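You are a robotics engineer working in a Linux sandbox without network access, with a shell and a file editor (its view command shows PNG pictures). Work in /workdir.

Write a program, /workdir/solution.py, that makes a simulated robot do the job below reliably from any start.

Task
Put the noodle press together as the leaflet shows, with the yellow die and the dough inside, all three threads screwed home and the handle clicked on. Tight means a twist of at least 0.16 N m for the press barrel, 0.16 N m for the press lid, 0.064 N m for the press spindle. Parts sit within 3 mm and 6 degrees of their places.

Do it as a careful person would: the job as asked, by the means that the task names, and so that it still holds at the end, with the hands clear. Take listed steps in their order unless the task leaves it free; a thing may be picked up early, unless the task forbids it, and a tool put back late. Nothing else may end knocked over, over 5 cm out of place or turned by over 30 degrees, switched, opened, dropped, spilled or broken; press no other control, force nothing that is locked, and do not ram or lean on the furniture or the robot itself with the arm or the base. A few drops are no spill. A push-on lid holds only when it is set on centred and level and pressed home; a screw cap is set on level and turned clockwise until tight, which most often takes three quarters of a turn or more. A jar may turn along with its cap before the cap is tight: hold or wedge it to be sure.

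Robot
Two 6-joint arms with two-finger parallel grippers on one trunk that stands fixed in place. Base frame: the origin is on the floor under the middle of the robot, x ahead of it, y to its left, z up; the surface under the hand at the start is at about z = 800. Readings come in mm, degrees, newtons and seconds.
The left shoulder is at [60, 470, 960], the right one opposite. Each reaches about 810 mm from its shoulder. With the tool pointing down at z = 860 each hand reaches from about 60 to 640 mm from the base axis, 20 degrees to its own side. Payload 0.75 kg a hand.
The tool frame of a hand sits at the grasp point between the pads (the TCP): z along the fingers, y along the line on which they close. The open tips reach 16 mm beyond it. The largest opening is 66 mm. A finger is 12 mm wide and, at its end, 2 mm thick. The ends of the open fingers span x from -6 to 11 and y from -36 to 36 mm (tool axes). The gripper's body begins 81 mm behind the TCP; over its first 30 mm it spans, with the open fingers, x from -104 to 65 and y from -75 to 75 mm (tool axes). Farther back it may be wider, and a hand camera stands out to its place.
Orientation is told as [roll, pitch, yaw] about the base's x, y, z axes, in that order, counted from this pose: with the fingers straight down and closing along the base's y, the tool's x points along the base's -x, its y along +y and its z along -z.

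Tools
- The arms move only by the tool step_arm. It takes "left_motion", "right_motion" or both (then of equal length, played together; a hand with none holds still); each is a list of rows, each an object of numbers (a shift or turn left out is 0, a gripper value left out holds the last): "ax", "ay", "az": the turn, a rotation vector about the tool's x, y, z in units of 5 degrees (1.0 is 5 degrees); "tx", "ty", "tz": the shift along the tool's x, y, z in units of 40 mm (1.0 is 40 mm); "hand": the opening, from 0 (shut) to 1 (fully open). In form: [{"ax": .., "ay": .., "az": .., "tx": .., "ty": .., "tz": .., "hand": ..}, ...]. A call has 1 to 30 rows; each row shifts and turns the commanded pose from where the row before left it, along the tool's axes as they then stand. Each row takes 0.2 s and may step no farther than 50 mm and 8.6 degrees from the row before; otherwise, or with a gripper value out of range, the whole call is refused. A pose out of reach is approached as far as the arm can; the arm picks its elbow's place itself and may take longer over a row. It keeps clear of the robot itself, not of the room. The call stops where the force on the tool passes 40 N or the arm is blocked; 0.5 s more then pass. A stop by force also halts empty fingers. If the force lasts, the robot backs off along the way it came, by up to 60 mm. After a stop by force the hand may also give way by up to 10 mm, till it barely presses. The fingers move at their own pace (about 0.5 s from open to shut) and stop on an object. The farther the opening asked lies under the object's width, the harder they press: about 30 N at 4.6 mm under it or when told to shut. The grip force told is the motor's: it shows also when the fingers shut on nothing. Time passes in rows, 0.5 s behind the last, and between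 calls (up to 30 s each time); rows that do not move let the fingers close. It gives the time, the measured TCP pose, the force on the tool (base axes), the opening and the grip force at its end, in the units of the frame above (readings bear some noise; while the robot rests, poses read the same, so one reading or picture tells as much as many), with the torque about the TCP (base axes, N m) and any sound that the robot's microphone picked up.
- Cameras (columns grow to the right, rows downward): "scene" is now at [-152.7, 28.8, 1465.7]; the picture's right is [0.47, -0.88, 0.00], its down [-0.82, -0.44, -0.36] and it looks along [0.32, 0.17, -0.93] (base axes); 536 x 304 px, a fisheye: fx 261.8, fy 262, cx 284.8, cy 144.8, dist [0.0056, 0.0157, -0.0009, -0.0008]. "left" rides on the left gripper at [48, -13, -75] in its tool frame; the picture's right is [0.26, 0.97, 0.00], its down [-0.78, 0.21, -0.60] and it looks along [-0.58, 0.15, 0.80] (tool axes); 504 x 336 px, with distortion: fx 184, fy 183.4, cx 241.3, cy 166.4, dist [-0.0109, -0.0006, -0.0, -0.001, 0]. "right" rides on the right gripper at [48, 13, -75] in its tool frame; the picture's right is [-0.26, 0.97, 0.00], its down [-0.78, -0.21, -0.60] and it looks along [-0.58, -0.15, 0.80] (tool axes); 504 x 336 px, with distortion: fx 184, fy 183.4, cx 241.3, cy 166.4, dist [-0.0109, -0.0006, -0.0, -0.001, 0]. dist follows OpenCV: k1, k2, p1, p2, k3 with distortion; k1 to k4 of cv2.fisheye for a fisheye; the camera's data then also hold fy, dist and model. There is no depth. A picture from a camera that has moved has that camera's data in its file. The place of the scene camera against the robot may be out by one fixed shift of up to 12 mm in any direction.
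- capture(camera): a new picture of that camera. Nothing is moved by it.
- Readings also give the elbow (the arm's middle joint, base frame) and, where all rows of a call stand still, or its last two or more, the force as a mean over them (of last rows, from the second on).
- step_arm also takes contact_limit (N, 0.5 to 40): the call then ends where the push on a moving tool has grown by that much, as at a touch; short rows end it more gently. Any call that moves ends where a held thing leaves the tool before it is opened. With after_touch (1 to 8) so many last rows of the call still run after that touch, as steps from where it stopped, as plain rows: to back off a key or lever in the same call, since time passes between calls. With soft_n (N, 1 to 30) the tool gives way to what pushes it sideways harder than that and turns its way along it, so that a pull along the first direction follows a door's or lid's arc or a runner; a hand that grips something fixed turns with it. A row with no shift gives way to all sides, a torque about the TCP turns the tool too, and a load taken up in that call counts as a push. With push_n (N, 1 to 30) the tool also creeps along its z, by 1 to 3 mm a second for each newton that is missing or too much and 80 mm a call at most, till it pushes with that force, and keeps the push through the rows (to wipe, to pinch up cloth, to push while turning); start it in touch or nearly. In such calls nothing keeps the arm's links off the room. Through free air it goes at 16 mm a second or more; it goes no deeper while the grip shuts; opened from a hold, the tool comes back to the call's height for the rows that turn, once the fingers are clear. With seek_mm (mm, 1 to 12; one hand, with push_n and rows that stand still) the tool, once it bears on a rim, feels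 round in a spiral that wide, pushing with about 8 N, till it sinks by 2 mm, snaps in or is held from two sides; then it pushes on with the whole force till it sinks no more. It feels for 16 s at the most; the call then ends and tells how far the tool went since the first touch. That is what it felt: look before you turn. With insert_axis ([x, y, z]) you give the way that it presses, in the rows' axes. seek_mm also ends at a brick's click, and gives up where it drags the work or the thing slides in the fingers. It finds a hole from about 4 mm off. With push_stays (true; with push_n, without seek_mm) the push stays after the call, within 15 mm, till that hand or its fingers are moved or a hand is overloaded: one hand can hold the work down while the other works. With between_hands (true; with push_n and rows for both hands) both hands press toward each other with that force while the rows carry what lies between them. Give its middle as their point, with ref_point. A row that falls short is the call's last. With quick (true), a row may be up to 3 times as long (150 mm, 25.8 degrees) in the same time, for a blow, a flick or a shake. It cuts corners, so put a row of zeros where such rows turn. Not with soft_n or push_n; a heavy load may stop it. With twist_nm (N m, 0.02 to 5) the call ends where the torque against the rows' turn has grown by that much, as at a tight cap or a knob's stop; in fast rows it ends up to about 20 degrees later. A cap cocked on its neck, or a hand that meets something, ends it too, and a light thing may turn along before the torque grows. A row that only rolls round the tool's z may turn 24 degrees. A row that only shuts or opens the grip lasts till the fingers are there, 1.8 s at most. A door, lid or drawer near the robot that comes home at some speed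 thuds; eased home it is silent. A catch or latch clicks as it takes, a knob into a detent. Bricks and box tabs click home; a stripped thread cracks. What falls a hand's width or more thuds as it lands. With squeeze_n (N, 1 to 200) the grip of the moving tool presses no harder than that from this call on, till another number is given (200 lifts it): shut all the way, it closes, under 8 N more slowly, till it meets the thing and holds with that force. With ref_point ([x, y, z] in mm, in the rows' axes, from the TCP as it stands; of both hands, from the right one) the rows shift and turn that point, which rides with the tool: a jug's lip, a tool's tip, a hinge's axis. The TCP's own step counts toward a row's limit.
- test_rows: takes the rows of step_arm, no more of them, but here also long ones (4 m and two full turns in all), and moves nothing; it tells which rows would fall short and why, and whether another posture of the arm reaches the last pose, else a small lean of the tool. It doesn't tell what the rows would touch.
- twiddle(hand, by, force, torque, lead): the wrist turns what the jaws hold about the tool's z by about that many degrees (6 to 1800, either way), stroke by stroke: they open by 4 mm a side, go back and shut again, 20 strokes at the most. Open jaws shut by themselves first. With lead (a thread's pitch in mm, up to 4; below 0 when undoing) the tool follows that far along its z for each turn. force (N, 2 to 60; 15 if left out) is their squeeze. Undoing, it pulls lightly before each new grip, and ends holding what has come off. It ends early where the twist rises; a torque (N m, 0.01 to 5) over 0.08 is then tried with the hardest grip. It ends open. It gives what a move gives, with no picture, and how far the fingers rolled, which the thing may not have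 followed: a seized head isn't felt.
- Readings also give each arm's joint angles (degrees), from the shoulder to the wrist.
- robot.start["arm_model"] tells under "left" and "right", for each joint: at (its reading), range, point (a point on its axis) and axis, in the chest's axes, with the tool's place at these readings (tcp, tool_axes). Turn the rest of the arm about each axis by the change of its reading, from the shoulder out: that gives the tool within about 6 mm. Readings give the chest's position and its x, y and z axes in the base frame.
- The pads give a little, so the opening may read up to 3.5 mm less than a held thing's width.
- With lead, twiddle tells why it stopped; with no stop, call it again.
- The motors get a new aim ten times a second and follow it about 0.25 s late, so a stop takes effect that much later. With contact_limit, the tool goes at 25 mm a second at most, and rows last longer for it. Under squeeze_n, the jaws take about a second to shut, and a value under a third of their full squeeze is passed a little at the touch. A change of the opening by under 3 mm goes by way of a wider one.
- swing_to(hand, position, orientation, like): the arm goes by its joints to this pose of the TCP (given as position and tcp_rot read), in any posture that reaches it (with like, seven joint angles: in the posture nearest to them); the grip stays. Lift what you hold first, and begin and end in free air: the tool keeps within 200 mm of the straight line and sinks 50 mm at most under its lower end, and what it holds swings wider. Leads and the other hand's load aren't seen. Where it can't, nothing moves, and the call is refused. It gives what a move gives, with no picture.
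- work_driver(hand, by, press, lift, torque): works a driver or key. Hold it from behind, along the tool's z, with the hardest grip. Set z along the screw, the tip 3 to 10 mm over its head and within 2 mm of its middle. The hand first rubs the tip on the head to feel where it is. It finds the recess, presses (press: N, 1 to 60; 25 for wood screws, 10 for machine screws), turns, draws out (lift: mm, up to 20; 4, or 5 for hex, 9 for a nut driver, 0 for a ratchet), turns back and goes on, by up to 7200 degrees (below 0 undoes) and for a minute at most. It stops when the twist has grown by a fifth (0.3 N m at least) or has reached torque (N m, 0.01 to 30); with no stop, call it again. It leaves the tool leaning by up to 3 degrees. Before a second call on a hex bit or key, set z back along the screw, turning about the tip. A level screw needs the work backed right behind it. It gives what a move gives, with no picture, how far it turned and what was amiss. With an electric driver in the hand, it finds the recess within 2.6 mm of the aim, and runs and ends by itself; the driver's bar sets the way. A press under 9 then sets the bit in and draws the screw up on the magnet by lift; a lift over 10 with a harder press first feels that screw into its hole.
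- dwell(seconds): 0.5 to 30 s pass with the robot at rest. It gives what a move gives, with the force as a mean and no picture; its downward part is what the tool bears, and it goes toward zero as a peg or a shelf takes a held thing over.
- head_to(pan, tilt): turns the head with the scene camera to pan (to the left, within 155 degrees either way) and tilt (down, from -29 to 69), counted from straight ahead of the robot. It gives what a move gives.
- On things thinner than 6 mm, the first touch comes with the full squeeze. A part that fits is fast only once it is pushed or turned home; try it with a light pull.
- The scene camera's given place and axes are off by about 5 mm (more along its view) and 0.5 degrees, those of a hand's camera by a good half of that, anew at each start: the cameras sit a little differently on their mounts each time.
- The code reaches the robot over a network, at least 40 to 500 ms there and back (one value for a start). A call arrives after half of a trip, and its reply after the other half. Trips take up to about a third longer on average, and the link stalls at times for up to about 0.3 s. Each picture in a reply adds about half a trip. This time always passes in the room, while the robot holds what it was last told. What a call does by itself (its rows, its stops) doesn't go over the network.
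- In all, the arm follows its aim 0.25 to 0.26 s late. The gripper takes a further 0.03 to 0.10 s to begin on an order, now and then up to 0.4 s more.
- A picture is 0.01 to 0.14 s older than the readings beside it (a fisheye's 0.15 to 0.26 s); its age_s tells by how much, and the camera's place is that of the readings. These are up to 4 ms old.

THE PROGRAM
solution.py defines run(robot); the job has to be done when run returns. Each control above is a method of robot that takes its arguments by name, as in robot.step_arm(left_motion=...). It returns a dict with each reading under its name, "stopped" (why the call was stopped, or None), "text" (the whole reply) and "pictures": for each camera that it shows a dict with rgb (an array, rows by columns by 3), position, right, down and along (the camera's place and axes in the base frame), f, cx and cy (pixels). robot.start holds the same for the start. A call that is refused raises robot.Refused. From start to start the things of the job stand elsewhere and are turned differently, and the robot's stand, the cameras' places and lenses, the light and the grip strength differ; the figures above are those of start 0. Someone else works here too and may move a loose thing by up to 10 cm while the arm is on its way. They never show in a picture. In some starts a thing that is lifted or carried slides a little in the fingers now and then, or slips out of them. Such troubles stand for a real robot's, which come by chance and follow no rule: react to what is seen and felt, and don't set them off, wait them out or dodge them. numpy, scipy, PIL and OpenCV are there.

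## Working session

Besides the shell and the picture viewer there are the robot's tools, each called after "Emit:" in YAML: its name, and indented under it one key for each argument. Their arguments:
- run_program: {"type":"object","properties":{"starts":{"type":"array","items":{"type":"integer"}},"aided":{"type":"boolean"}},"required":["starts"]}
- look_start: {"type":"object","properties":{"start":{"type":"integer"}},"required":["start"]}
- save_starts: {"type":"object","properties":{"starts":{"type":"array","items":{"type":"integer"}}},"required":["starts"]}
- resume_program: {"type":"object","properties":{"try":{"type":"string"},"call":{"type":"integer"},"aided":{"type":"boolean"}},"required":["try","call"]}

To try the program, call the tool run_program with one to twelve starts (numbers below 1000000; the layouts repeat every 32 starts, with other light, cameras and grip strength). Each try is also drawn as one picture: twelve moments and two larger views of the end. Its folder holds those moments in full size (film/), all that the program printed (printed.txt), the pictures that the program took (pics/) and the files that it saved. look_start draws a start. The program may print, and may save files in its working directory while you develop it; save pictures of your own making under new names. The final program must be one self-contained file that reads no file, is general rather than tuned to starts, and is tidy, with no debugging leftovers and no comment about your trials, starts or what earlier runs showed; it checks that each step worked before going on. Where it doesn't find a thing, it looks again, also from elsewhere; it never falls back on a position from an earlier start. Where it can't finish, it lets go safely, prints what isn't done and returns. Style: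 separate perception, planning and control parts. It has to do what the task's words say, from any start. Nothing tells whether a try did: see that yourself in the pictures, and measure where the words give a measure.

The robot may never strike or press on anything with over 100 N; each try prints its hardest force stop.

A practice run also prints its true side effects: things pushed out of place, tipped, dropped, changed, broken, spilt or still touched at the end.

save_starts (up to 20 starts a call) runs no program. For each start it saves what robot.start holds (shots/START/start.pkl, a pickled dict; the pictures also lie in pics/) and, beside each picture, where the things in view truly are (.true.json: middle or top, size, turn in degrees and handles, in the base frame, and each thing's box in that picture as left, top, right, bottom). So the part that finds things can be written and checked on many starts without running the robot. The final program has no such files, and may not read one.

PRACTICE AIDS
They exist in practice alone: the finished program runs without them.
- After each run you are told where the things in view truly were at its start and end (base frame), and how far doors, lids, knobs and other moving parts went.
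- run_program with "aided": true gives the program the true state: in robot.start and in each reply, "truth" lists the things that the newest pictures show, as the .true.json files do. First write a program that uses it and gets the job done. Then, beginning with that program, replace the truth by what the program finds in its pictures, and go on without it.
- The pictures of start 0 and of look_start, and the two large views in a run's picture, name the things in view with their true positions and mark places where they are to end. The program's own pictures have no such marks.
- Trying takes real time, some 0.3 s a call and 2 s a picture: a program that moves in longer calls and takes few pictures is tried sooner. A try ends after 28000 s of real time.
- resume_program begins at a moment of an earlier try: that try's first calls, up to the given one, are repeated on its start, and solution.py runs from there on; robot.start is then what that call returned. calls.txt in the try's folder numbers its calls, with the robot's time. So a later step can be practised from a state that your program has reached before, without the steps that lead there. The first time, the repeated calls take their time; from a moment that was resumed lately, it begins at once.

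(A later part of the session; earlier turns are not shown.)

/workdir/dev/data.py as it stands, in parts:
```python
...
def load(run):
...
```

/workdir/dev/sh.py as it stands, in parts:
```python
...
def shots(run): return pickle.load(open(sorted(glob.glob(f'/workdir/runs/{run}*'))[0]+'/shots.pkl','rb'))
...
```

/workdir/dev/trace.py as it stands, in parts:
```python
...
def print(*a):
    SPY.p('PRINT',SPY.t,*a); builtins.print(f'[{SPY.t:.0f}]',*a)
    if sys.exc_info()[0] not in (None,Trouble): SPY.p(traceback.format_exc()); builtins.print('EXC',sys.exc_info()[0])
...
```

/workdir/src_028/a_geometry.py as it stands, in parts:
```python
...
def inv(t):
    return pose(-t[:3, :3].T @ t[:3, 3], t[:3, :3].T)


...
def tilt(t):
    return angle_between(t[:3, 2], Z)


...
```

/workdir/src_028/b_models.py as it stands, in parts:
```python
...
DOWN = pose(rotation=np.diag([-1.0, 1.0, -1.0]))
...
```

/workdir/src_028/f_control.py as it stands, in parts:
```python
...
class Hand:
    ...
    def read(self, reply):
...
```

View /workdir/dev/m.png

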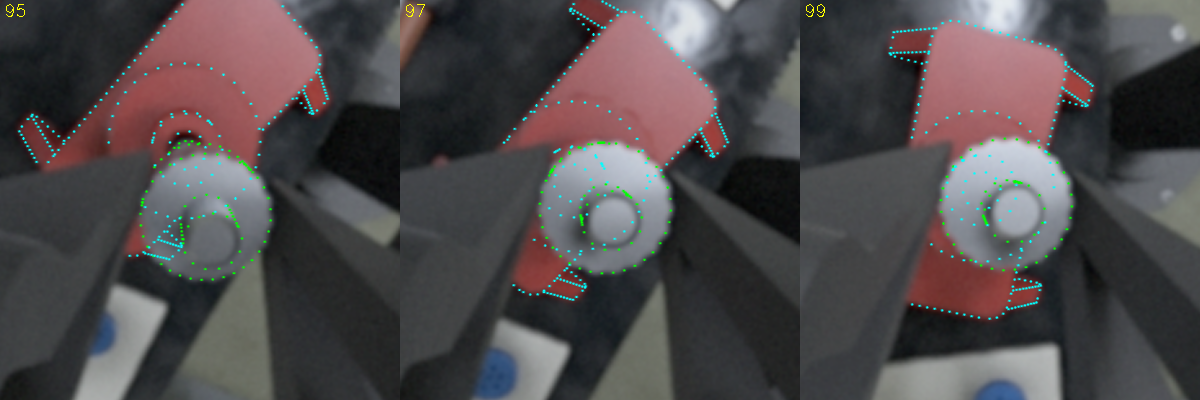

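```bash
cd /workdir/dev; cat > t8.py <<'E'
from sh import *
import re
for d in sorted(glob.glob('/workdir/runs/02[78]_*')):
    L=open(d+'/log.txt').read()
    if 'set_on spindle' not in L: continue
    S=pickle.load(open(d+'/shots.pkl','rb')); out=[]
    for seg in L.split('> set_on spindle')[1:]:
        seg=re.split(r'> screw|> recover|> carry_out',seg)[0]
        idx=[int(x) for x in re.findall(r'capture \w+ (\d+)',seg)]; idx=[i for i in idx if S[i].get('load')]
        if not idx: continue
        s=S[idx[-1]]; t=inv(s['load'][1]); lean=tilt(t@DOWN)*(1 if t[2,0]>0 else -1)
        out.append(f"{s['cam'][0]}{lean:.0f}:"+','.join(f"{float(x)-180:.1f}" for x in re.findall(r'\nlower ([\d.]+)',seg))+('X' if 'PRINT' in seg else ''))
    print(d[14:],' | '.join(out))
E
OMP_NUM_THREADS=1 python3 t8.py; grep -n "^sight rel" ../runs/028_start10/log.txt | grep -n "196.3"; awk '/set_on spindle/{f=1} f&&/^sight rel/{n++} n>=2&&/PRINT/{exit} n>=2' ../runs/028_start10/log.txt | sed "s/step {'left_mo': //; s/'contact': //; s/ T \[.*\] o / o /; s/\] \[.*\] F/] F/" | cut -c1-112 | head -36
```

```text
027_start0 l-0:6.9,4.6
027_start14 l60:8.6,6.3
027_start22 r-125:X | r-125:X | r-125:X | r-125:X
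027_start4 l1:9.0,6.7
028_start10 l29:7.6,10.2,10.3,11.7,10.3,7.6,7.9X | l30:9.4,9.1,9.2,9.2,9.1,9.4,9.0X | l35:9.4,6.6
028_start11 r29:8.9,6.3
028_start14 l60:8.4,8.1,7.9,7.9,8.0,7.9,8.4X | l63:8.3,5.7
028_start15 r59:8.7,5.8
028_start16 l1:8.1,5.6
028_start2 l17:9.2,6.7
028_start22 l60:7.7,10.3,5.2
028_start25 l16:10.2,7.3
028_start7 l15:9.1,9.0,11.5,8.9,10.6,9.3,8.9X | l22:8.8,8.8,8.9,8.9,8.7,8.6,8.6X | l26:9.9,9.6,9.6,9.4,9.2,9.2,8.3X
028_start8 r30:10.1,5.5
28:695:sight rel[ -0.3   0.6 196.3] t1.3 
sight rel[ -0.3   0.6 196.3] t1.3 
  #422 938.3 1} [356.8, 111.3, 1066.0] F [-0.2, 0.0, 0.1] o 24.5 32.9  
  #423 939.2 1} [355.1, 113.9, 1065.9] F [0.7, -1.0, -2.3] o 24.5 33.2  
  #424 940.2 1} [355.0, 111.8, 1067.1] F [0.3, 0.1, -1.9] o 24.5 32.9  
  #425 941.2 1} [358.2, 111.3, 1067.3] F [5.4, -4.8, -0.5] o 24.5 32.8  
  #426 943.2 5, 4} [356.2, 113.0, 1061.2] F [-2.0, 0.6, -5.0] o 24.5 33.1 stopped in row 5 (left hand): the forc
  #427 944.1 1} [356.3, 112.8, 1061.2] F [5.6, -3.1, 6.6] o 24.5 33.3  
  #428 945.1 1} [356.3, 112.9, 1061.3] F [3.4, -3.2, -1.6] o 24.5 33.0  
bears True z1065.0 
lower 187.6 (to 181) rel[  0.5  -0.8 187.7] 
  #429 946.2 2} [357.2, 111.1, 1061.4] F [-8.1, 7.1, -5.2] o 24.4 32.8  
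  #430 947.2 1} [358.2, 108.0, 1065.9] F [0.9, -0.3, -2.2] o 24.4 33.2  
  #431 948.2 1} [358.8, 108.6, 1067.7] F [4.4, -3.5, 0.2] o 24.4 33.5  
  #432 949.2 1} [358.8, 109.8, 1064.9] F [-3.7, 3.2, -4.1] o 24.4 32.4  
  #433 950.6 4, 4} [358.9, 109.8, 1064.0] F [4.1, -2.2, 5.9] o 24.4 32.6 stopped in row 3 (left hand): the force
  #434 951.7 2} [357.3, 111.3, 1063.8] F [4.8, -4.0, 3.8] o 24.4 32.6  
  #435 952.7 1} [357.2, 111.9, 1063.9] F [-1.1, 0.6, -2.4] o 24.4 32.9  
bears True z1067.5 
lower 190.2 (to 181) rel[  0.9   1.1 190.2] 
  #436 953.7 1} [358.3, 110.3, 1064.3] F [-4.3, 3.4, -4.0] o 24.4 33.1  
  #437 955.2 4, 4} [358.7, 109.8, 1063.9] F [2.0, -1.9, 5.5] o 24.4 32.8 stopped in row 3 (left hand): the force
  #438 956.2 1} [357.6, 111.4, 1063.8] F [3.7, -2.3, 6.5] o 24.4 32.7  
  #439 957.1 1} [357.0, 111.9, 1064.0] F [-1.2, 0.9, -1.5] o 24.4 33.3  
bears True z1067.7 
lower 190.3 (to 181) rel[  0.2   0.1 190.4] 
  #440 958.1 1} [359.1, 108.3, 1064.8] F [-4.5, 2.8, -3.8] o 24.4 33.1  
  #441 959.0 1} [359.6, 107.4, 1067.8] F [-0.9, 0.3, -4.1] o 24.4 33.2  
  #442 960.3 5, 4} [359.7, 107.3, 1063.9] F [1.7, -1.4, 0.5] o 24.4 33.2 stopped in row 2 (left hand): the force
  #443 961.5 2} [358.7, 108.3, 1064.1] F [5.2, -5.3, 2.9] o 24.4 32.7  
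  #444 962.4 1} [358.0, 109.6, 1065.4] F [-1.4, 2.4, -2.0] o 24.4 33.2  
bears True z1069.0 
lower 191.7 (to 181) rel[  0.6   1.4 191.7] 
  #445 963.4 1} [359.1, 107.9, 1066.4] F [-5.0, 2.9, -4.3] o 24.4 33.1  
  #446 964.8 4, 4} [359.2, 107.8, 1063.9] F [-2.0, 0.8, -0.9] o 24.4 33.0 stopped in row 3 (left hand): the forc
  #447 966.0 2} [359.0, 108.0, 1063.9] F [3.9, -3.8, 5.0] o 24.4 33.5  
  #448 966.9 1} [358.9, 108.2, 1064.0] F [0.4, -0.9, -0.9] o 24.4 32.6  
```

```bash
cd /workdir; ls; wc -l src/*; cat src/g_job.py
```

```text
dev
pics
runs
shots
solution.py
src
src_024
src_025
src_028
start0
   281 src/a_geometry.py
   242 src/b_models.py
   487 src/c_vision.py
   202 src/d_scene.py
   463 src/e_planning.py
   363 src/f_control.py
   359 src/g_job.py
  2397 total


# ======================================================================================
# The job
# ======================================================================================

class Job:
    """Goes through the leaflet, checks each step, and tries it again if it failed."""
    ATTEMPTS = 6

    def __init__(self, robot):
        self.robot, self.body = robot, Body(robot)
        self.scene, self.calibration = self.body.scene, self.body.calibration
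        self.planner = Planner(self.scene, {side: hand.reach for side, hand in self.body.hands.items()})
        self.done = []
        self.troubled = False

    def work(self):
        if self.attempt("survey", self.body.survey):
            for step in STEPS:
                if not self.attempt(step.part.name, self.carry_out, step):
                    break
                self.done.append(step)
        self.attempt("clearing the hands", self.let_go)

    def attempt(self, name, action, *arguments):
        """Tries an action till it works; whatever goes wrong, the hands back off before anything else is done."""
        for _ in range(self.ATTEMPTS):
            try:
                if self.troubled:
                    self.troubled = False
                    self.recover()
                action(*arguments)
                return True
            except Exception as trouble:
                print(f"{name}: {trouble}")
                self.troubled = True
        return False

    def recover(self):
        """Notes what was lost from the hands and backs them off."""
        reply = self.robot.dwell(seconds=0.5)
        for side in sorted(self.body.out):
            hand = self.body.hands[side]
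            hand.read(reply)
            if hand.load and hand.opening < 3:
                part, where = hand.load.part, hand.tool @ hand.load.pose
                self.scene.places[part], hand.load = shift(z=COUNTER - part.lowest(where)) @ where, None
            if hand.load:
                hand.withdraw(30 * Z)
            else:
                hand.withdraw(-30 * hand.tool[:3, 2])
                hand.open_to(MAX_OPENING)

    def let_go(self):
        for hand in self.body.hands.values():
            if hand.load:
                self.put_down(hand)
        self.body.park()

    def carry_out(self, step):
        if step.part not in self.scene.fitted:
            hand = next((hand for hand in self.body.hands.values() if hand.load), None)
            if hand is None:
                self.make_room(step)
                hand = self.fetch(step)
            self.set_on(step, hand)
        if step.thread:
            self.screw(step)
        if step.part is HANDLE and not any(hand.snapped for hand in self.body.hands.values()):
            self.click(step)

    # ---- fetching ----

    def fetch(self, step):
        """Gets a part into a hand that can set it on, if need be by way of a better place on the counter."""
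        part, searched = step.part, False
        for _ in range(7):
            if part not in self.scene.places:
                self.body.search(part)
            hand = self.body.hand("left" if part.middle(self.scene.places[part])[1] > -20 else "right")
            views = self.body.inspect(hand, part)
            if not views:
                continue
            cost, grasp, direct = self.planner.fetching(step)
            if cost > 9 and not searched:
                self.body.search(part)
                searched = True
            elif grasp is None:
                raise Trouble("there is no way to grasp it")
            else:
                hand = self.body.hand(grasp.side)
                self.pick(hand, part, grasp, views)
                if direct:
                    return hand
                self.put_down(hand)
        raise Trouble("it does not get into the hand as it should")

    def pick(self, hand, part, grasp, views):
        screens = self.scene.things(part)
        hand.open_to(grasp.opening)
        self.body.reach(hand, grasp.tool @ shift(z=-self.planner.standoff(grasp)))
        view = hand.look()
        near = refine([view], part.solids, grasp.where, (6, 6, 6, 2, 2, 2), (6, 4, 3, 2, 1, 0.8), screens)
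        if near.score < part.sure:
            raise Trouble("it is no longer where it was")
        fit = refine(views + [view], part.solids, near.pose, (5, 5, 5, 4, 4, 4), (3, 2, 1.5, 1, 0.8), screens, slack=3)
        grasp.where = levelled(part, fit.pose)
        if not hand.approach(grasp.tool, 4.5 if tilt(grasp.where) < 60 else 6):
            self.planner.blocked.append(grasp.tool)
            raise Trouble("the fingers met something on the way to it")
        self.close_on(hand, grasp)
        held = inv(hand.tool) @ grasp.where
        hand.load = Load(part, shift(y=-(held @ grasp.grip.tool @ PINCH)[1, 3]) @ held, grasp.grip.width, grasp.where)
        del self.scene.places[part]
        hand.withdraw(50 * Z)
        self.check_load(hand, hand.look())

    def close_on(self, hand, grasp):
        hand.open_to(0)
        if not -5 < hand.opening - grasp.grip.width < 3:
            self.planner.blocked.append(grasp.tool)
            hand.open_to(grasp.opening)
            raise Trouble("the fingers did not close on it as they should")

    def check_load(self, hand, view):
        """Makes sure that the part is still in the hand, and sees how it sits there."""
        if hand.opening < 3:
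            raise Trouble("it slipped out of the fingers")
        fit = refit_held(view, hand.load.part, hand.tool, hand.load.pose, self.scene.things())
        if fit.score > 0.25:
            hand.load.pose = fit.pose

    def release(self, hand):
        hand.open_to(hand.load.width + 6)
        hand.load = None
        hand.withdraw(-STANDOFF * hand.tool[:3, 2])

    def put_down(self, hand):
        load = hand.load
        where = self.planner.resting_place(hand.side, load)
        self.body.reach(hand, shift(z=30) @ where @ inv(load.pose))
        self.check_load(hand, hand.look())
        self.lower(hand, where, 12, -18)
        self.scene.places[load.part] = hand.tool @ load.pose
        self.planner.relayed.append((load.part, where[:3, 3]))
        self.release(hand)

    def lower(self, hand, where, free, end, within=np.inf):
        """Brings the held part down till it touches, from free to end above a pose, centred over it to within that much.

        Gives how high above that pose it ends.
        """
        def miss():
            return (hand.tool @ hand.load.pose - where)[:3, 3]

        def tool(height):
            return pose(where[:3, 2] * height) @ where @ inv(hand.load.pose)

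        for _ in range(4):
            hand.slide(tool(free), 6)
            if norm(np.cross(miss(), where[:3, 2])) < within:
                break
        hand.feel(tool(end), 4)
        if hand.opening < 3:
            raise Trouble("it slipped out of the fingers")
        return miss()[2]

    # ---- setting on ----

    def sight(self, hand, refit=True):
        """Looks at the press, and at the part in the hand if there is one; gives the press's fit."""
        view = hand.look()
        self.calibration.loosen_stand(0.7, 0.3)
        if hand.load and refit:
            self.check_load(hand, view)
        return self.body.sight_press(hand, view)

    def come_to(self, hand, tool_at):
        """Brings the hand to tool_at(the press's pose), by way of a good look at the press; gives that pose."""
        tool = tool_at(self.scene.stand)
        for outlook in islice(self.planner.outlooks(hand.side, tool, hand.opening, hand.load), 3):
            if self.body.go(hand, hand.reach.joints(outlook)) and (press := self.sight(hand)).score:
                if not np.allclose(outlook, tool):
                    self.body.reach(hand, tool_at(press.pose))
                    press = self.sight(hand)
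                return press.pose
        self.body.find_stand()
        raise Trouble("the press is not where it was")

    def line_up(self, step, hand):
        """Holds the part over the press; gives the press's pose and the part's turn against it."""
        load = hand.load
        for _ in range(3):
            stand, held = self.scene.stand, load.pose
            _, where = self.planner.setting_on(hand.side, step, inv(held), load.width)
            if where is None:
                self.put_down(hand)
                raise Trouble("it cannot be set on the way it is held")
            spin = pose(rotation=inv(stand) @ where)
            seat = self.come_to(hand, lambda press: press @ shift(z=step.hover) @ spin @ inv(load.pose))
            if norm(seat[:3, 3] - stand[:3, 3]) < 12 and angle_between(held[:3, 2], load.pose[:3, 2]) < 8:
                hand.slide(seat @ shift(z=step.rim + 9) @ spin @ inv(load.pose), 8, rest=1)
                return self.sight(hand, refit=not step.inside).pose, spin
        raise Trouble("it does not line up with the press")

    def set_on(self, step, hand):
        seat, spin = self.line_up(step, hand)
        if not (self.find_hole if step.part is SPINDLE else self.insert)(step, hand, seat, spin):
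            raise Trouble("it does not go on")
        self.scene.fitted[step.part] = shift(z=step.rest) @ spin
        self.release(hand)
        self.check_seat(step, hand)

    def insert(self, step, hand, seat, spin):
        """Lowers the part by touch. If it lands on the rim, it is aimed anew, then a little beside, and at last it feels round."""
        load = hand.load
        lowest = self.planner.lowest_level(step, seat @ spin, inv(load.pose), load.width)
        aims = [(0, 0)] * 2 + ([(2.5, 0), (-2.5, 0), (0, 2.5), (0, -2.5)] if step.telling else [(0, 0)] * 2) + [None, (0, 0)]
        for attempt, aim in enumerate(aims):
            if aim is None:
                hand.press(4, seek_mm=6)
            else:
                sideways = unit(hand.tool[:3, 1] * [1, 1, 0])
                way = aim[0] * np.cross(sideways, Z) + aim[1] * sideways
                self.lower(hand, pose(way) @ seat @ spin, step.rim + 4, lowest - 6 * (lowest <= step.rest), 1.0)
            seat = self.sight(hand, refit=not step.inside).pose
            where = inv(seat) @ hand.tool @ load.pose
            if where[2, 3] < step.rest + step.leeway and (step.telling or norm(where[:2, 3]) < 1.3 + 0.3 * attempt):
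                if step.inside and where[2, 3] < lowest - 1.5:
                    hand.withdraw((lowest - where[2, 3]) * Z)
                return True
        return False

    def find_hole(self, step, hand, seat, spin):
        """For a part that goes in too little to see it: it has to get lower than on the rim beside the hole."""
        sideways = unit(hand.tool[:3, 1] * [1, 1, 0])
        away = unit((apply(seat, step.rim * Z) - self.calibration.camera(hand.side, hand.q)[:3, 3]) * [1, 1, 0])

        def level(way):
            return self.lower(hand, pose(way) @ seat @ spin, step.rim + 4, step.rest - 6, 0.8)

        rim = level(4.5 * sideways)
        return any(level((ahead + 0.7) * away + aside * sideways) < rim - 1.2
                   for ahead, aside in ((0, 0), (1.5, 0), (-1.5, 0), (0, -1.5), (0, 1.5), (0, 0)))

    def measure(self, step, hand):
        """The fit of a part on the press, in the stand's frame; if it looks amiss, it is looked at from elsewhere."""
        target, views = apply(self.scene.stand, (step.rim + step.part.height / 3) * Z), []
        for distance in (0, 170, 220):
            view = self.body.view(hand, target, distance, 15 if step.inside else 50, views[1:]) if distance else hand.look()
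            if view is not None:
                views.append(view)
                self.calibration.loosen_stand(0.7, 0.5)
                fit = self.scene.find_on_press(step, view, self.body.sight_press(hand, view).pose)
                if step.holds(fit):
                    break
        return fit

    def check_seat(self, step, hand):
        """Makes sure that a part sits centred and upright on the press; gives its level."""
        fit = self.measure(step, hand)
        if not step.holds(fit):
            self.scene.places[step.part] = self.scene.stand @ fit.pose
            del self.scene.fitted[step.part]
            raise Trouble("it does not sit right on the press")
        self.scene.fitted[step.part] = shift(z=fit.pose[2, 3]) @ turn(Z, heading(fit.pose[:3, 0]))
        return fit.pose[2, 3]

    # ---- fastening ----

    def screw(self, step):
        """Runs a part down its thread till it binds and tightens it slowly; it has to be home by then."""
        part, thread, hand = step.part, step.thread, self.body.hand("left")
        if not (self.turn(step, hand, part.grips[0], 8.4, thread.binding)
                and self.turn(step, hand, thread.wrench, 1, thread.tight)):
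            self.check_seat(step, hand)
            raise Trouble("it does not get tight")
        fit = self.measure(step, hand)
        if (fit.pose if step.holds(fit) else self.scene.fitted[part])[2, 3] > step.home + 2.5:
            raise Trouble("it binds before it is home")
        self.scene.fitted[part] = shift(z=step.home)
        self.scene.fast.append(part)

    def turn(self, step, hand, grip, pace, twist):
        """Turns a part stroke by stroke, at pace degrees a row; True if it met that twist."""
        grasp = self.planner.turning(step.part, grip)
        if grasp is None:
            raise Trouble("the hand does not get over it to turn it")
        self.reach_round(hand, grasp)
        for _ in range(10):
            self.centre(step, hand, grasp)
            self.close_on(hand, grasp)
            turned = hand.roll(30 * pace, pace, step.thread.pitch, twist_nm=twist)
            bound = "torque" in str(hand.reply["stopped"])
            hand.open_to(grasp.opening)
            grasp.where = shift(z=-step.thread.pitch * turned / 360) @ grasp.where
            self.scene.fitted[step.part] = shift(z=np.clip(grasp.where[2, 3] - COUNTER, step.home, step.rest))
            if bound:
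                break
            hand.roll(-turned)
        hand.withdraw(STANDOFF * Z)
        self.calibration.loosen_stand(1.5, 1.5)
        return bound

    def centre(self, step, hand, grasp):
        """Brings the open fingers evenly round a part on its thread."""
        grasp.where = self.scene.track(step.part, hand.look(), grasp.where)
        if grasp.where is None:
            raise Trouble("it is not between the fingers")
        for _ in range(3):
            if norm(offset(grasp.tool, hand.tool)[:3] / [1, 1, 2]) > 1:
                hand.slide(grasp.tool, 4)

    def click(self, step):
        top = self.scene.stand @ shift(z=self.scene.fitted[HANDLE][2, 3] + HANDLE.height)
        _, (side, tool) = self.planner.pressing(top)
        hand, on_stand = self.body.hand(side), inv(self.scene.stand) @ tool
        hand.open_to(0)
        tool = self.come_to(hand, lambda press: shift(z=25) @ press @ on_stand) @ on_stand
        hand.slide(shift(z=8) @ tool, 8)
        hand.slide(shift(z=-4) @ tool, 4, contact_limit=4)
        for force in (10, 18, 28):
            hand.press(force, rows=8)
            if hand.snapped:
                break
        hand.withdraw(35 * Z)
        hand.open_to(MAX_OPENING)
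        if self.check_seat(step, hand) > step.home + 2:
            raise Trouble("it has not clicked on")

    def make_room(self, step):
        """Slides the press to where the arms can work on it, if they can hardly do so where it stands."""
        handhold = BARREL if BARREL in self.scene.fast else STAND
        plan = step.part in (DIE, DOUGH, PISTON, LID) and self.planner.dragging(handhold)
        if plan:
            grasp, way = plan
            hand = self.body.hand(grasp.side)
            self.reach_round(hand, grasp)
            self.close_on(hand, grasp)
            self.calibration.set_stand(pose(hand.drag(way)) @ self.scene.stand, 5, 4)
            hand.open_to(grasp.opening)
            hand.withdraw(-STANDOFF * hand.tool[:3, 2])
            self.sight(hand)

    def reach_round(self, hand, grasp):
        """Brings the open fingers round a part of the press."""
        hand.open_to(grasp.opening)
        back, on_stand = self.planner.standoff(grasp), inv(self.scene.stand) @ grasp.where
        grasp.where = self.come_to(hand, lambda press: press @ on_stand @ grasp.grip.tool @ shift(z=-back)) @ on_stand
        if not hand.approach(grasp.tool):
            raise Trouble("the fingers met something on the way to it")


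def run(robot):
    job = Job(robot)
    job.work()
    missing = [step.part.name for step in STEPS if step not in job.done]
    print("Not done: " + ", ".join(missing) if missing else "The press is put together.")
```

```bash
cd /workdir; cat src/f_control.py
```

```text
# ======================================================================================
# Control
# ======================================================================================

def told_tool(reply, side):
    turned = Rotation.from_euler("xyz", reply[side + "_tcp_rot"], degrees=True).as_matrix()
    return pose(reply[side + "_position"], turned @ DOWN[:3, :3])


def row(step):
    return dict(zip(("tx", "ty", "tz", "ax", "ay", "az"), map(float, np.r_[step[:3] / 40, step[3:] / 5])))


STILL = {"tz": 0.0}


class Trouble(Exception):
    """Something went wrong that another attempt may mend."""


@dataclass
class Load:
    """A part in a hand."""
    part: Part
    pose: np.ndarray        # in the tool's frame
    width: float
    origin: np.ndarray      # where it was picked up

    @property
    def solids(self):
        return placed(self.part.solids, self.pose)

    @property
    def skin(self):
        return apply(self.pose, self.part.skin[::3])


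class Hand:
    """Moves one arm to true poses, allowing for the calibration and for the friction of the joints."""
    FRICTION = np.array([0.12, 0.58, 0.42, 0.14, 0.24, 0.08])
    SAG = np.array([0, -0.5, 0.2, 0, 0, 0])

    def __init__(self, robot, side, arm, calibration):
        self.robot, self.side, self.arm, self.calibration = robot, side, arm, calibration
        self.reach = Reach(side, calibration)
        self.band = self.FRICTION.copy()
        self.wound = np.zeros(6)        # where each joint is in its dead band, from -1 to 1
        self.load = None
        self.snapped = False            # whether a catch was heard to take
        self.read(robot.start)

    def read(self, reply):
        self.reply = reply
        self.q = self.sharpened(np.delete(reply[self.side + "_joint angles"], 2), told_tool(reply, self.side))
        self.opening = reply[self.side + "_opening"]
        self.force = np.array(reply[self.side + "_ft_force"])
        self.torque = np.array(reply[self.side + "_ft_torque"])
        self.snapped |= "snap" in str(reply.get("heard"))
        return reply

    def sharpened(self, q, tool):
        """Joint angles near q that agree with the tool's pose, which is told more finely."""
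        scale = np.array([1, 1, 1, 2, 2, 2])
        here = self.arm.forward(q)
        jacobian = np.array([offset(here, self.arm.forward(q + 0.01 * e)) * scale for e in np.eye(6)]).T / 0.01
        return q + np.linalg.solve(jacobian.T @ jacobian + 0.3 * np.eye(6), jacobian.T @ (offset(here, tool) * scale))

    @property
    def tool(self):
        return self.calibration.tool(self.side, self.q)

    def call(self, rows, **options):
        return self.read(self.robot.step_arm(**{self.side + "_motion": rows}, **options))

    def follow(self, path, rest=0, opening=None, **options):
        """Runs through a list of joint readings; False if the arm was stopped on the way."""
        begin, wound = self.q, self.wound
        previous, rows = begin, []
        aim = self.arm.forward(begin + self.SAG + self.band * wound)
        for q in path:
            change = q - previous
            wound = np.where(np.abs(change) > 0.02, np.sign(change), wound)
            goal = self.arm.forward(q + self.SAG + self.band * wound)
            step = offset(aim, goal)
            count = int(np.ceil(max(norm(step[:3]) / 49, norm(step[3:]) / 8.4, 1e-9)))
            for k in range(count):
                part = offset(aim, goal) / (count - k)
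                rows.append(row(part))
                aim = nudge(aim, part)
            previous = q
        rows += [STILL] * rest
        if opening is not None:
            rows[0] = dict(rows[0], hand=float(opening / MAX_OPENING))
        for first in range(0, len(rows), 30):
            reply = self.call(rows[first:first + 30], **options)
            if reply["stopped"] or any("out of reach" in key for key in reply):
                self.wound = np.zeros(6)
                return False
        self.note_lag(begin, path[-1], wound)
        return True

    def note_lag(self, begin, goal, wound):
        """Joints that moved are at the edge of their dead band; the others are somewhere inside it."""
        moved, swung = self.q - begin, np.abs(wound - self.wound)
        if np.abs(moved).max() < 8:
            beyond = np.clip((self.q - goal) * wound, -0.4, 0.4) + 0.03
            self.band = np.clip(self.band - 0.12 * beyond * swung, 0.3 * self.FRICTION, 2 * self.FRICTION)
        inside = np.clip(wound + (goal - self.q) / self.band, -1, 1)
        self.wound = np.where((np.abs(moved) > 0.05) & (moved * wound > 0), wound, inside)

    def line(self, goal, pace=30.0, turn_pace=6.0):
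        """Joint readings along the straight way to a true pose, or None if it leaves the arm's reach."""
        start = self.tool
        step = offset(start, goal)
        count = int(np.ceil(max(norm(step[:3]) / pace, norm(step[3:]) / turn_pace, 1e-9)))
        path = [self.calibration.joints(self.side, nudge(start, step * (k + 1) / count)) for k in range(count)]
        return None if any(q is None for q in path) else path

    def slide(self, goal, pace=30.0, **options):
        path = self.line(goal, pace)
        return path is not None and self.follow(path, **options)

    def feel(self, goal, force):
        """Moves to a pose unless it meets something; the joints' friction also stops it, so each stop is put to the test."""
        for _ in range(8):
            if self.slide(goal, 3, contact_limit=force) or norm(left := (goal - self.tool)[:3, 3]) < 2:
                return True
            if self.bears(4 * unit(left)):
                break
        return False

    def bears(self, way):
        """Whether the hand fails to follow a short way further; if so, the strain is taken off again."""
        start = self.tool
        self.slide(pose(way) @ start, 4)
        if (self.tool - start)[:3, 3] @ unit(way) > 1.2:
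            return False
        self.call([row(np.r_[-way @ start[:3, :3], 0, 0, 0])])
        return True

    def approach(self, goal, slack=4.5):
        """Glides in along the tool's axis in ever shorter legs; False if it ends more than slack short of the goal."""
        back = -offset(goal, self.tool)[2]
        free = all(self.slide(goal @ shift(z=-gap), 12) for gap in (back - 12, 25) if gap >= 25)
        for gap in (10, 3, 0):
            free = free and self.feel(goal @ shift(z=-gap), 6)
        return (np.abs(offset(goal, self.tool)[:3]) < [4, 5, slack]).all()

    def drag(self, way):
        """Slides what the hand holds along the counter, and then lets the arm's spring relax; gives how far it went."""
        start, asked = self.tool[:3, 3], np.zeros(3)
        for _ in range(4):
            left = (start + way - self.tool[:3, 3]) * [1, 1, 0]
            if norm(left) < 4:
                break
            if not self.slide(pose(left) @ self.tool, 8, rest=1):
                return self.tool[:3, 3] - start
            asked += left
        went = (self.tool[:3, 3] - start) * [1, 1, 0]
        self.slide(pose(went - asked) @ self.tool, 8, rest=1)
        return went

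    def withdraw(self, way):
        """Backs off along a way (in the base frame), as far as the arm reaches."""
        for share in (1, 0.75, 0.5, 0.25):
            if self.reach.joints(pose(share * way) @ self.tool) is not None:
                return self.slide(pose(share * way) @ self.tool, 15, rest=1)
        return False

    def press(self, force, rows=2, **options):
        """Pushes straight down with that force."""
        self.call([STILL] * rows, push_n=force, insert_axis=(-self.tool[2, :3]).tolist(), **options)
        self.wound = np.zeros(6)
        return self.reply

    def roll(self, angle, pace=23.0, pitch=0.0, **options):
        """Turns the wrist, clockwise as seen from behind, and follows a thread of that pitch; gives how far it turned."""
        before, count = self.q[5], max(1, int(np.ceil(abs(angle) / pace - 1e-6)))
        if self.call([row(np.array([0, 0, pitch / 360, 0, 0, 1]) * angle / count)] * count, **options)["stopped"]:
            self.wound = np.zeros(6)
        return self.arm.mirror * (self.q[5] - before)

    def travel(self, corners, pace=40.0):
        """Moves by the joints through those postures; False if the arm was stopped or did not get there."""
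        path = []
        for a, b in zip([self.q] + corners, corners):
            if np.abs(b - a).max() > 0.01:
                path += self.reach.between(a, b, pace, eased=True)
        if path and not self.follow(path, rest=1):
            return False
        if np.abs(self.q - corners[-1]).max() > 20:
            goal = self.arm.forward(corners[-1] + self.SAG)
            turned = Rotation.from_matrix(goal[:3, :3] @ DOWN[:3, :3].T).as_euler("xyz", degrees=True)
            try:
                self.read(self.robot.swing_to(hand=self.side, position=goal[:3, 3].tolist(), orientation=turned.tolist(),
                                              like=np.insert(corners[-1], 2, 0).tolist()))
            except self.robot.Refused:
                return False
            self.wound = np.zeros(6)
        return np.abs(self.q - corners[-1]).max() <= 20

    def open_to(self, width, **options):
        return self.call([{"hand": float(np.clip(width / MAX_OPENING, 0, 1))}], **options)

    def look(self):
        picture = self.robot.capture(camera=self.side)["pictures"][self.side]
        self.q = self.sharpened(self.q, told_pose(picture) @ inv(self.calibration.mounts[self.side]))
        return View(picture, self.calibration.camera(self.side, self.q), placed(fingers(self.opening), self.tool))


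class Body:
    """Brings the arms where they are wanted, one at a time, and uses their cameras to keep the scene true."""
    SIDES = {"right": -1, "left": 1}
    FIRST_VIEWS = {"left": ((290, 30), (230, 35), (200, 20), (200, 45), (200, 30)),
                   "right": ((300, 45), (240, 45), (220, 35), (220, 55), (220, 45))}

    def __init__(self, robot):
        self.robot = robot
        reply = robot.dwell(seconds=1)
        arms = {side: Arm(side, robot.start) for side in self.SIDES}
        pictures = {side: robot.capture(camera=side)["pictures"][side] for side in self.SIDES}
        mounts = {side: inv(told_tool(reply, side)) @ told_pose(pictures[side]) for side in self.SIDES}
        self.calibration = Calibration(arms, mounts)
        for side in self.SIDES:
            self.calibration.set_mount(side, *fit_mount([(pictures[side], reply[side + "_opening"])], mounts[side]))
        self.hands = {side: Hand(robot, side, arms[side], self.calibration) for side in self.SIDES}
        self.scene = Scene(self.calibration)
        self.out = set(self.SIDES)      # the arms that are not parked
        self.head_shift = np.eye(4)

    def go(self, hand, q):
        """Travels to a posture round the things; False if there is no way."""
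        load = hand.load and hand.load.skin
        corners = q is not None and hand.reach.route(hand.q, q, hand.opening, self.scene.obstacles(), load)
        if corners and not hand.travel(corners):
            raise Trouble("the arm was stopped on its way")
        return bool(corners)

    def reach(self, hand, tool):
        if not self.go(hand, hand.reach.joints(tool)):
            raise Trouble("there is no way for the arm")

    def park(self, but=None):
        for side in sorted(self.out - {but}):
            self.reach(self.hands[side], pose((270, 470 * self.SIDES[side], 1130), DOWN))
            self.out.remove(side)

    def hand(self, side):
        """The hand of that side, once the other is out of its way."""
        self.park(but=side)
        self.out.add(side)
        return self.hands[side]

    def head_view(self, pan=8):
        self.park()
        self.robot.head_to(pan=pan, tilt=46)
        self.robot.dwell(seconds=0.5)
        picture = self.robot.capture(camera="scene")["pictures"]["scene"]
        return View(picture, self.head_shift @ told_pose(picture))

    def view(self, hand, target, distance, slant=33.0, earlier=(), screens=()):
        """A view of a point, from another side than the earlier views; None if the hand gets to no such place."""
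        sights = [unit(target - view.eye) for view in earlier]
        postures = hand.reach.viewpoints(target, distance, self.scene.obstacles(), list(screens), hand.q, sights, slant)
        return hand.look() if any(self.go(hand, q) for q in islice(postures, 4)) else None

    def overview(self, hand):
        """Views of the hand's half of the counter from high up, with the readings at which they were taken."""
        shots = []
        for y, lean in ((420, -10), (420, 22), (170, 22), (170, -10)):
            if self.go(hand, hand.reach.joints(pose((290, y * self.SIDES[hand.side], 1140), aimed(0, lean)))):
                shots.append((hand.look(), hand.q))
        return shots

    def sight_press(self, hand, view):
        """Finds the press in a hand's newest view and corrects the calibration by it.

        Gives its fit; if it is not found, that is the known pose with no score.
        """
        calibration = self.calibration
        fit = self.scene.find_press(view, placed(hand.load.solids, hand.tool) if hand.load else [])
        seen = inv(view.camera) @ fit.pose
        if fit.score < STAND.sure:
            return Fit(self.scene.stand)
        if not calibration.observe(hand.side, hand.q, seen, fit.information):
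            if fit.score < STAND.sure + 0.1 or fit.share < 0.3:
                return Fit(self.scene.stand)
            calibration.set_stand(fit.pose, 8, 4)
            calibration.loosen_arm(hand.side, 0.3)
            calibration.observe(hand.side, hand.q, seen, fit.information)
        view.move(calibration.camera(hand.side, hand.q))
        return Fit(calibration.weighed(view.camera @ seen, fit.information), fit.score)

    def find_stand(self):
        """Looks for the stand with the head's camera; gives the view that shows it."""
        for pan in (8, -15, 30):
            head = self.head_view(pan)
            stand = find_large(head, STAND, tiles((200, 650), (-300, 600), 150, COUNTER), 75)
            if stand.score > STAND.sure - 0.1:
                self.calibration.set_stand(stand.pose, 10, 4)
                return head
        raise Trouble("the stand is not to be seen")

    def calibrate(self, hand):
        """Views the stand from several sides; gives the views with their readings."""
        shots, sightings = [], 0
        for distance, slant in self.FIRST_VIEWS[hand.side] * 2:
            view = self.view(hand, apply(self.scene.stand, 70 * Z), distance, slant, [view for view, _ in shots])
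            if view is not None:
                shots.append((view, hand.q))
                sightings += self.sight_press(hand, view).score > 0
            if sightings == 5:
                return shots
        if sightings < 2:
            raise Trouble(f"the {hand.side} hand's camera does not find the stand")
        return shots

    def survey(self):
        """Finds the stand, calibrates the arms on it, maps the counter and finds the things on it."""
        scene, head = self.scene, self.find_stand()
        first = scene.stand[:3, 3]
        leaflet = find_large(head, LEAFLET, tiles((400, 800), (200, 700), 100, COUNTER), 50, scene.things())
        if leaflet.score > LEAFLET.sure:
            scene.places[LEAFLET] = leaflet.pose
        shots = {side: self.overview(self.hand(side)) + self.calibrate(self.hands[side]) for side in self.SIDES}
        for side in self.SIDES:
            for view, q in shots[side]:
                view.move(self.calibration.camera(side, q))
        views = [view for side in self.SIDES for view, _ in shots[side]]
        if norm(scene.stand[:3, 3] - first) < 28:
            self.head_shift = pose(scene.stand[:3, 3] - first)
            head.move(self.head_shift @ head.camera)
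            scene.places = {part: self.head_shift @ where for part, where in scene.places.items()}
        scene.ground = Ground(views, scene.things(), scene.stand)
        wide = [view for side in self.SIDES for view, _ in shots[side][:4]]
        scene.take_stock(PARTS, [head] + wide, [head] + views)
        scene.take_stock([HOLDER], [head], [head] + views)

    def search(self, part):
        """Looks for a part all over the counter, and brings the map up to date."""
        views = [self.head_view()] + [view for side in self.SIDES for view, _ in self.overview(self.hand(side))]
        self.scene.take_stock([part], views, views)
        self.scene.ground.renew(Ground(views[1:], self.scene.things(), self.scene.stand))
        if part not in self.scene.places:
            raise Trouble(f"the {part.name} is not to be seen")

    def inspect(self, hand, part):
        """Looks closely at a loose part from two sides; gives the views, or None if it is not where it was."""
        scene, views = self.scene, []
        where = scene.places[part]
        middle, screens = part.middle(where), scene.things(part)
        for distance in (230, 180):
            views += filter(None, [self.view(hand, middle, distance, earlier=views, screens=screens)])
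        if not views:
            raise Trouble(f"the camera does not get near the {part.name}")
        fit = examine(part, views, np.r_[middle[:2], max(part.lowest(where), COUNTER)], 60, screens, guesses=[where])
        if fit.score > part.sure and scene.possible(part, fit.pose):
            scene.places[part] = settled(part, fit.pose, views, screens)
            return views if norm(part.middle(fit.pose) - middle) < 35 else None
        del scene.places[part]
        return None
```

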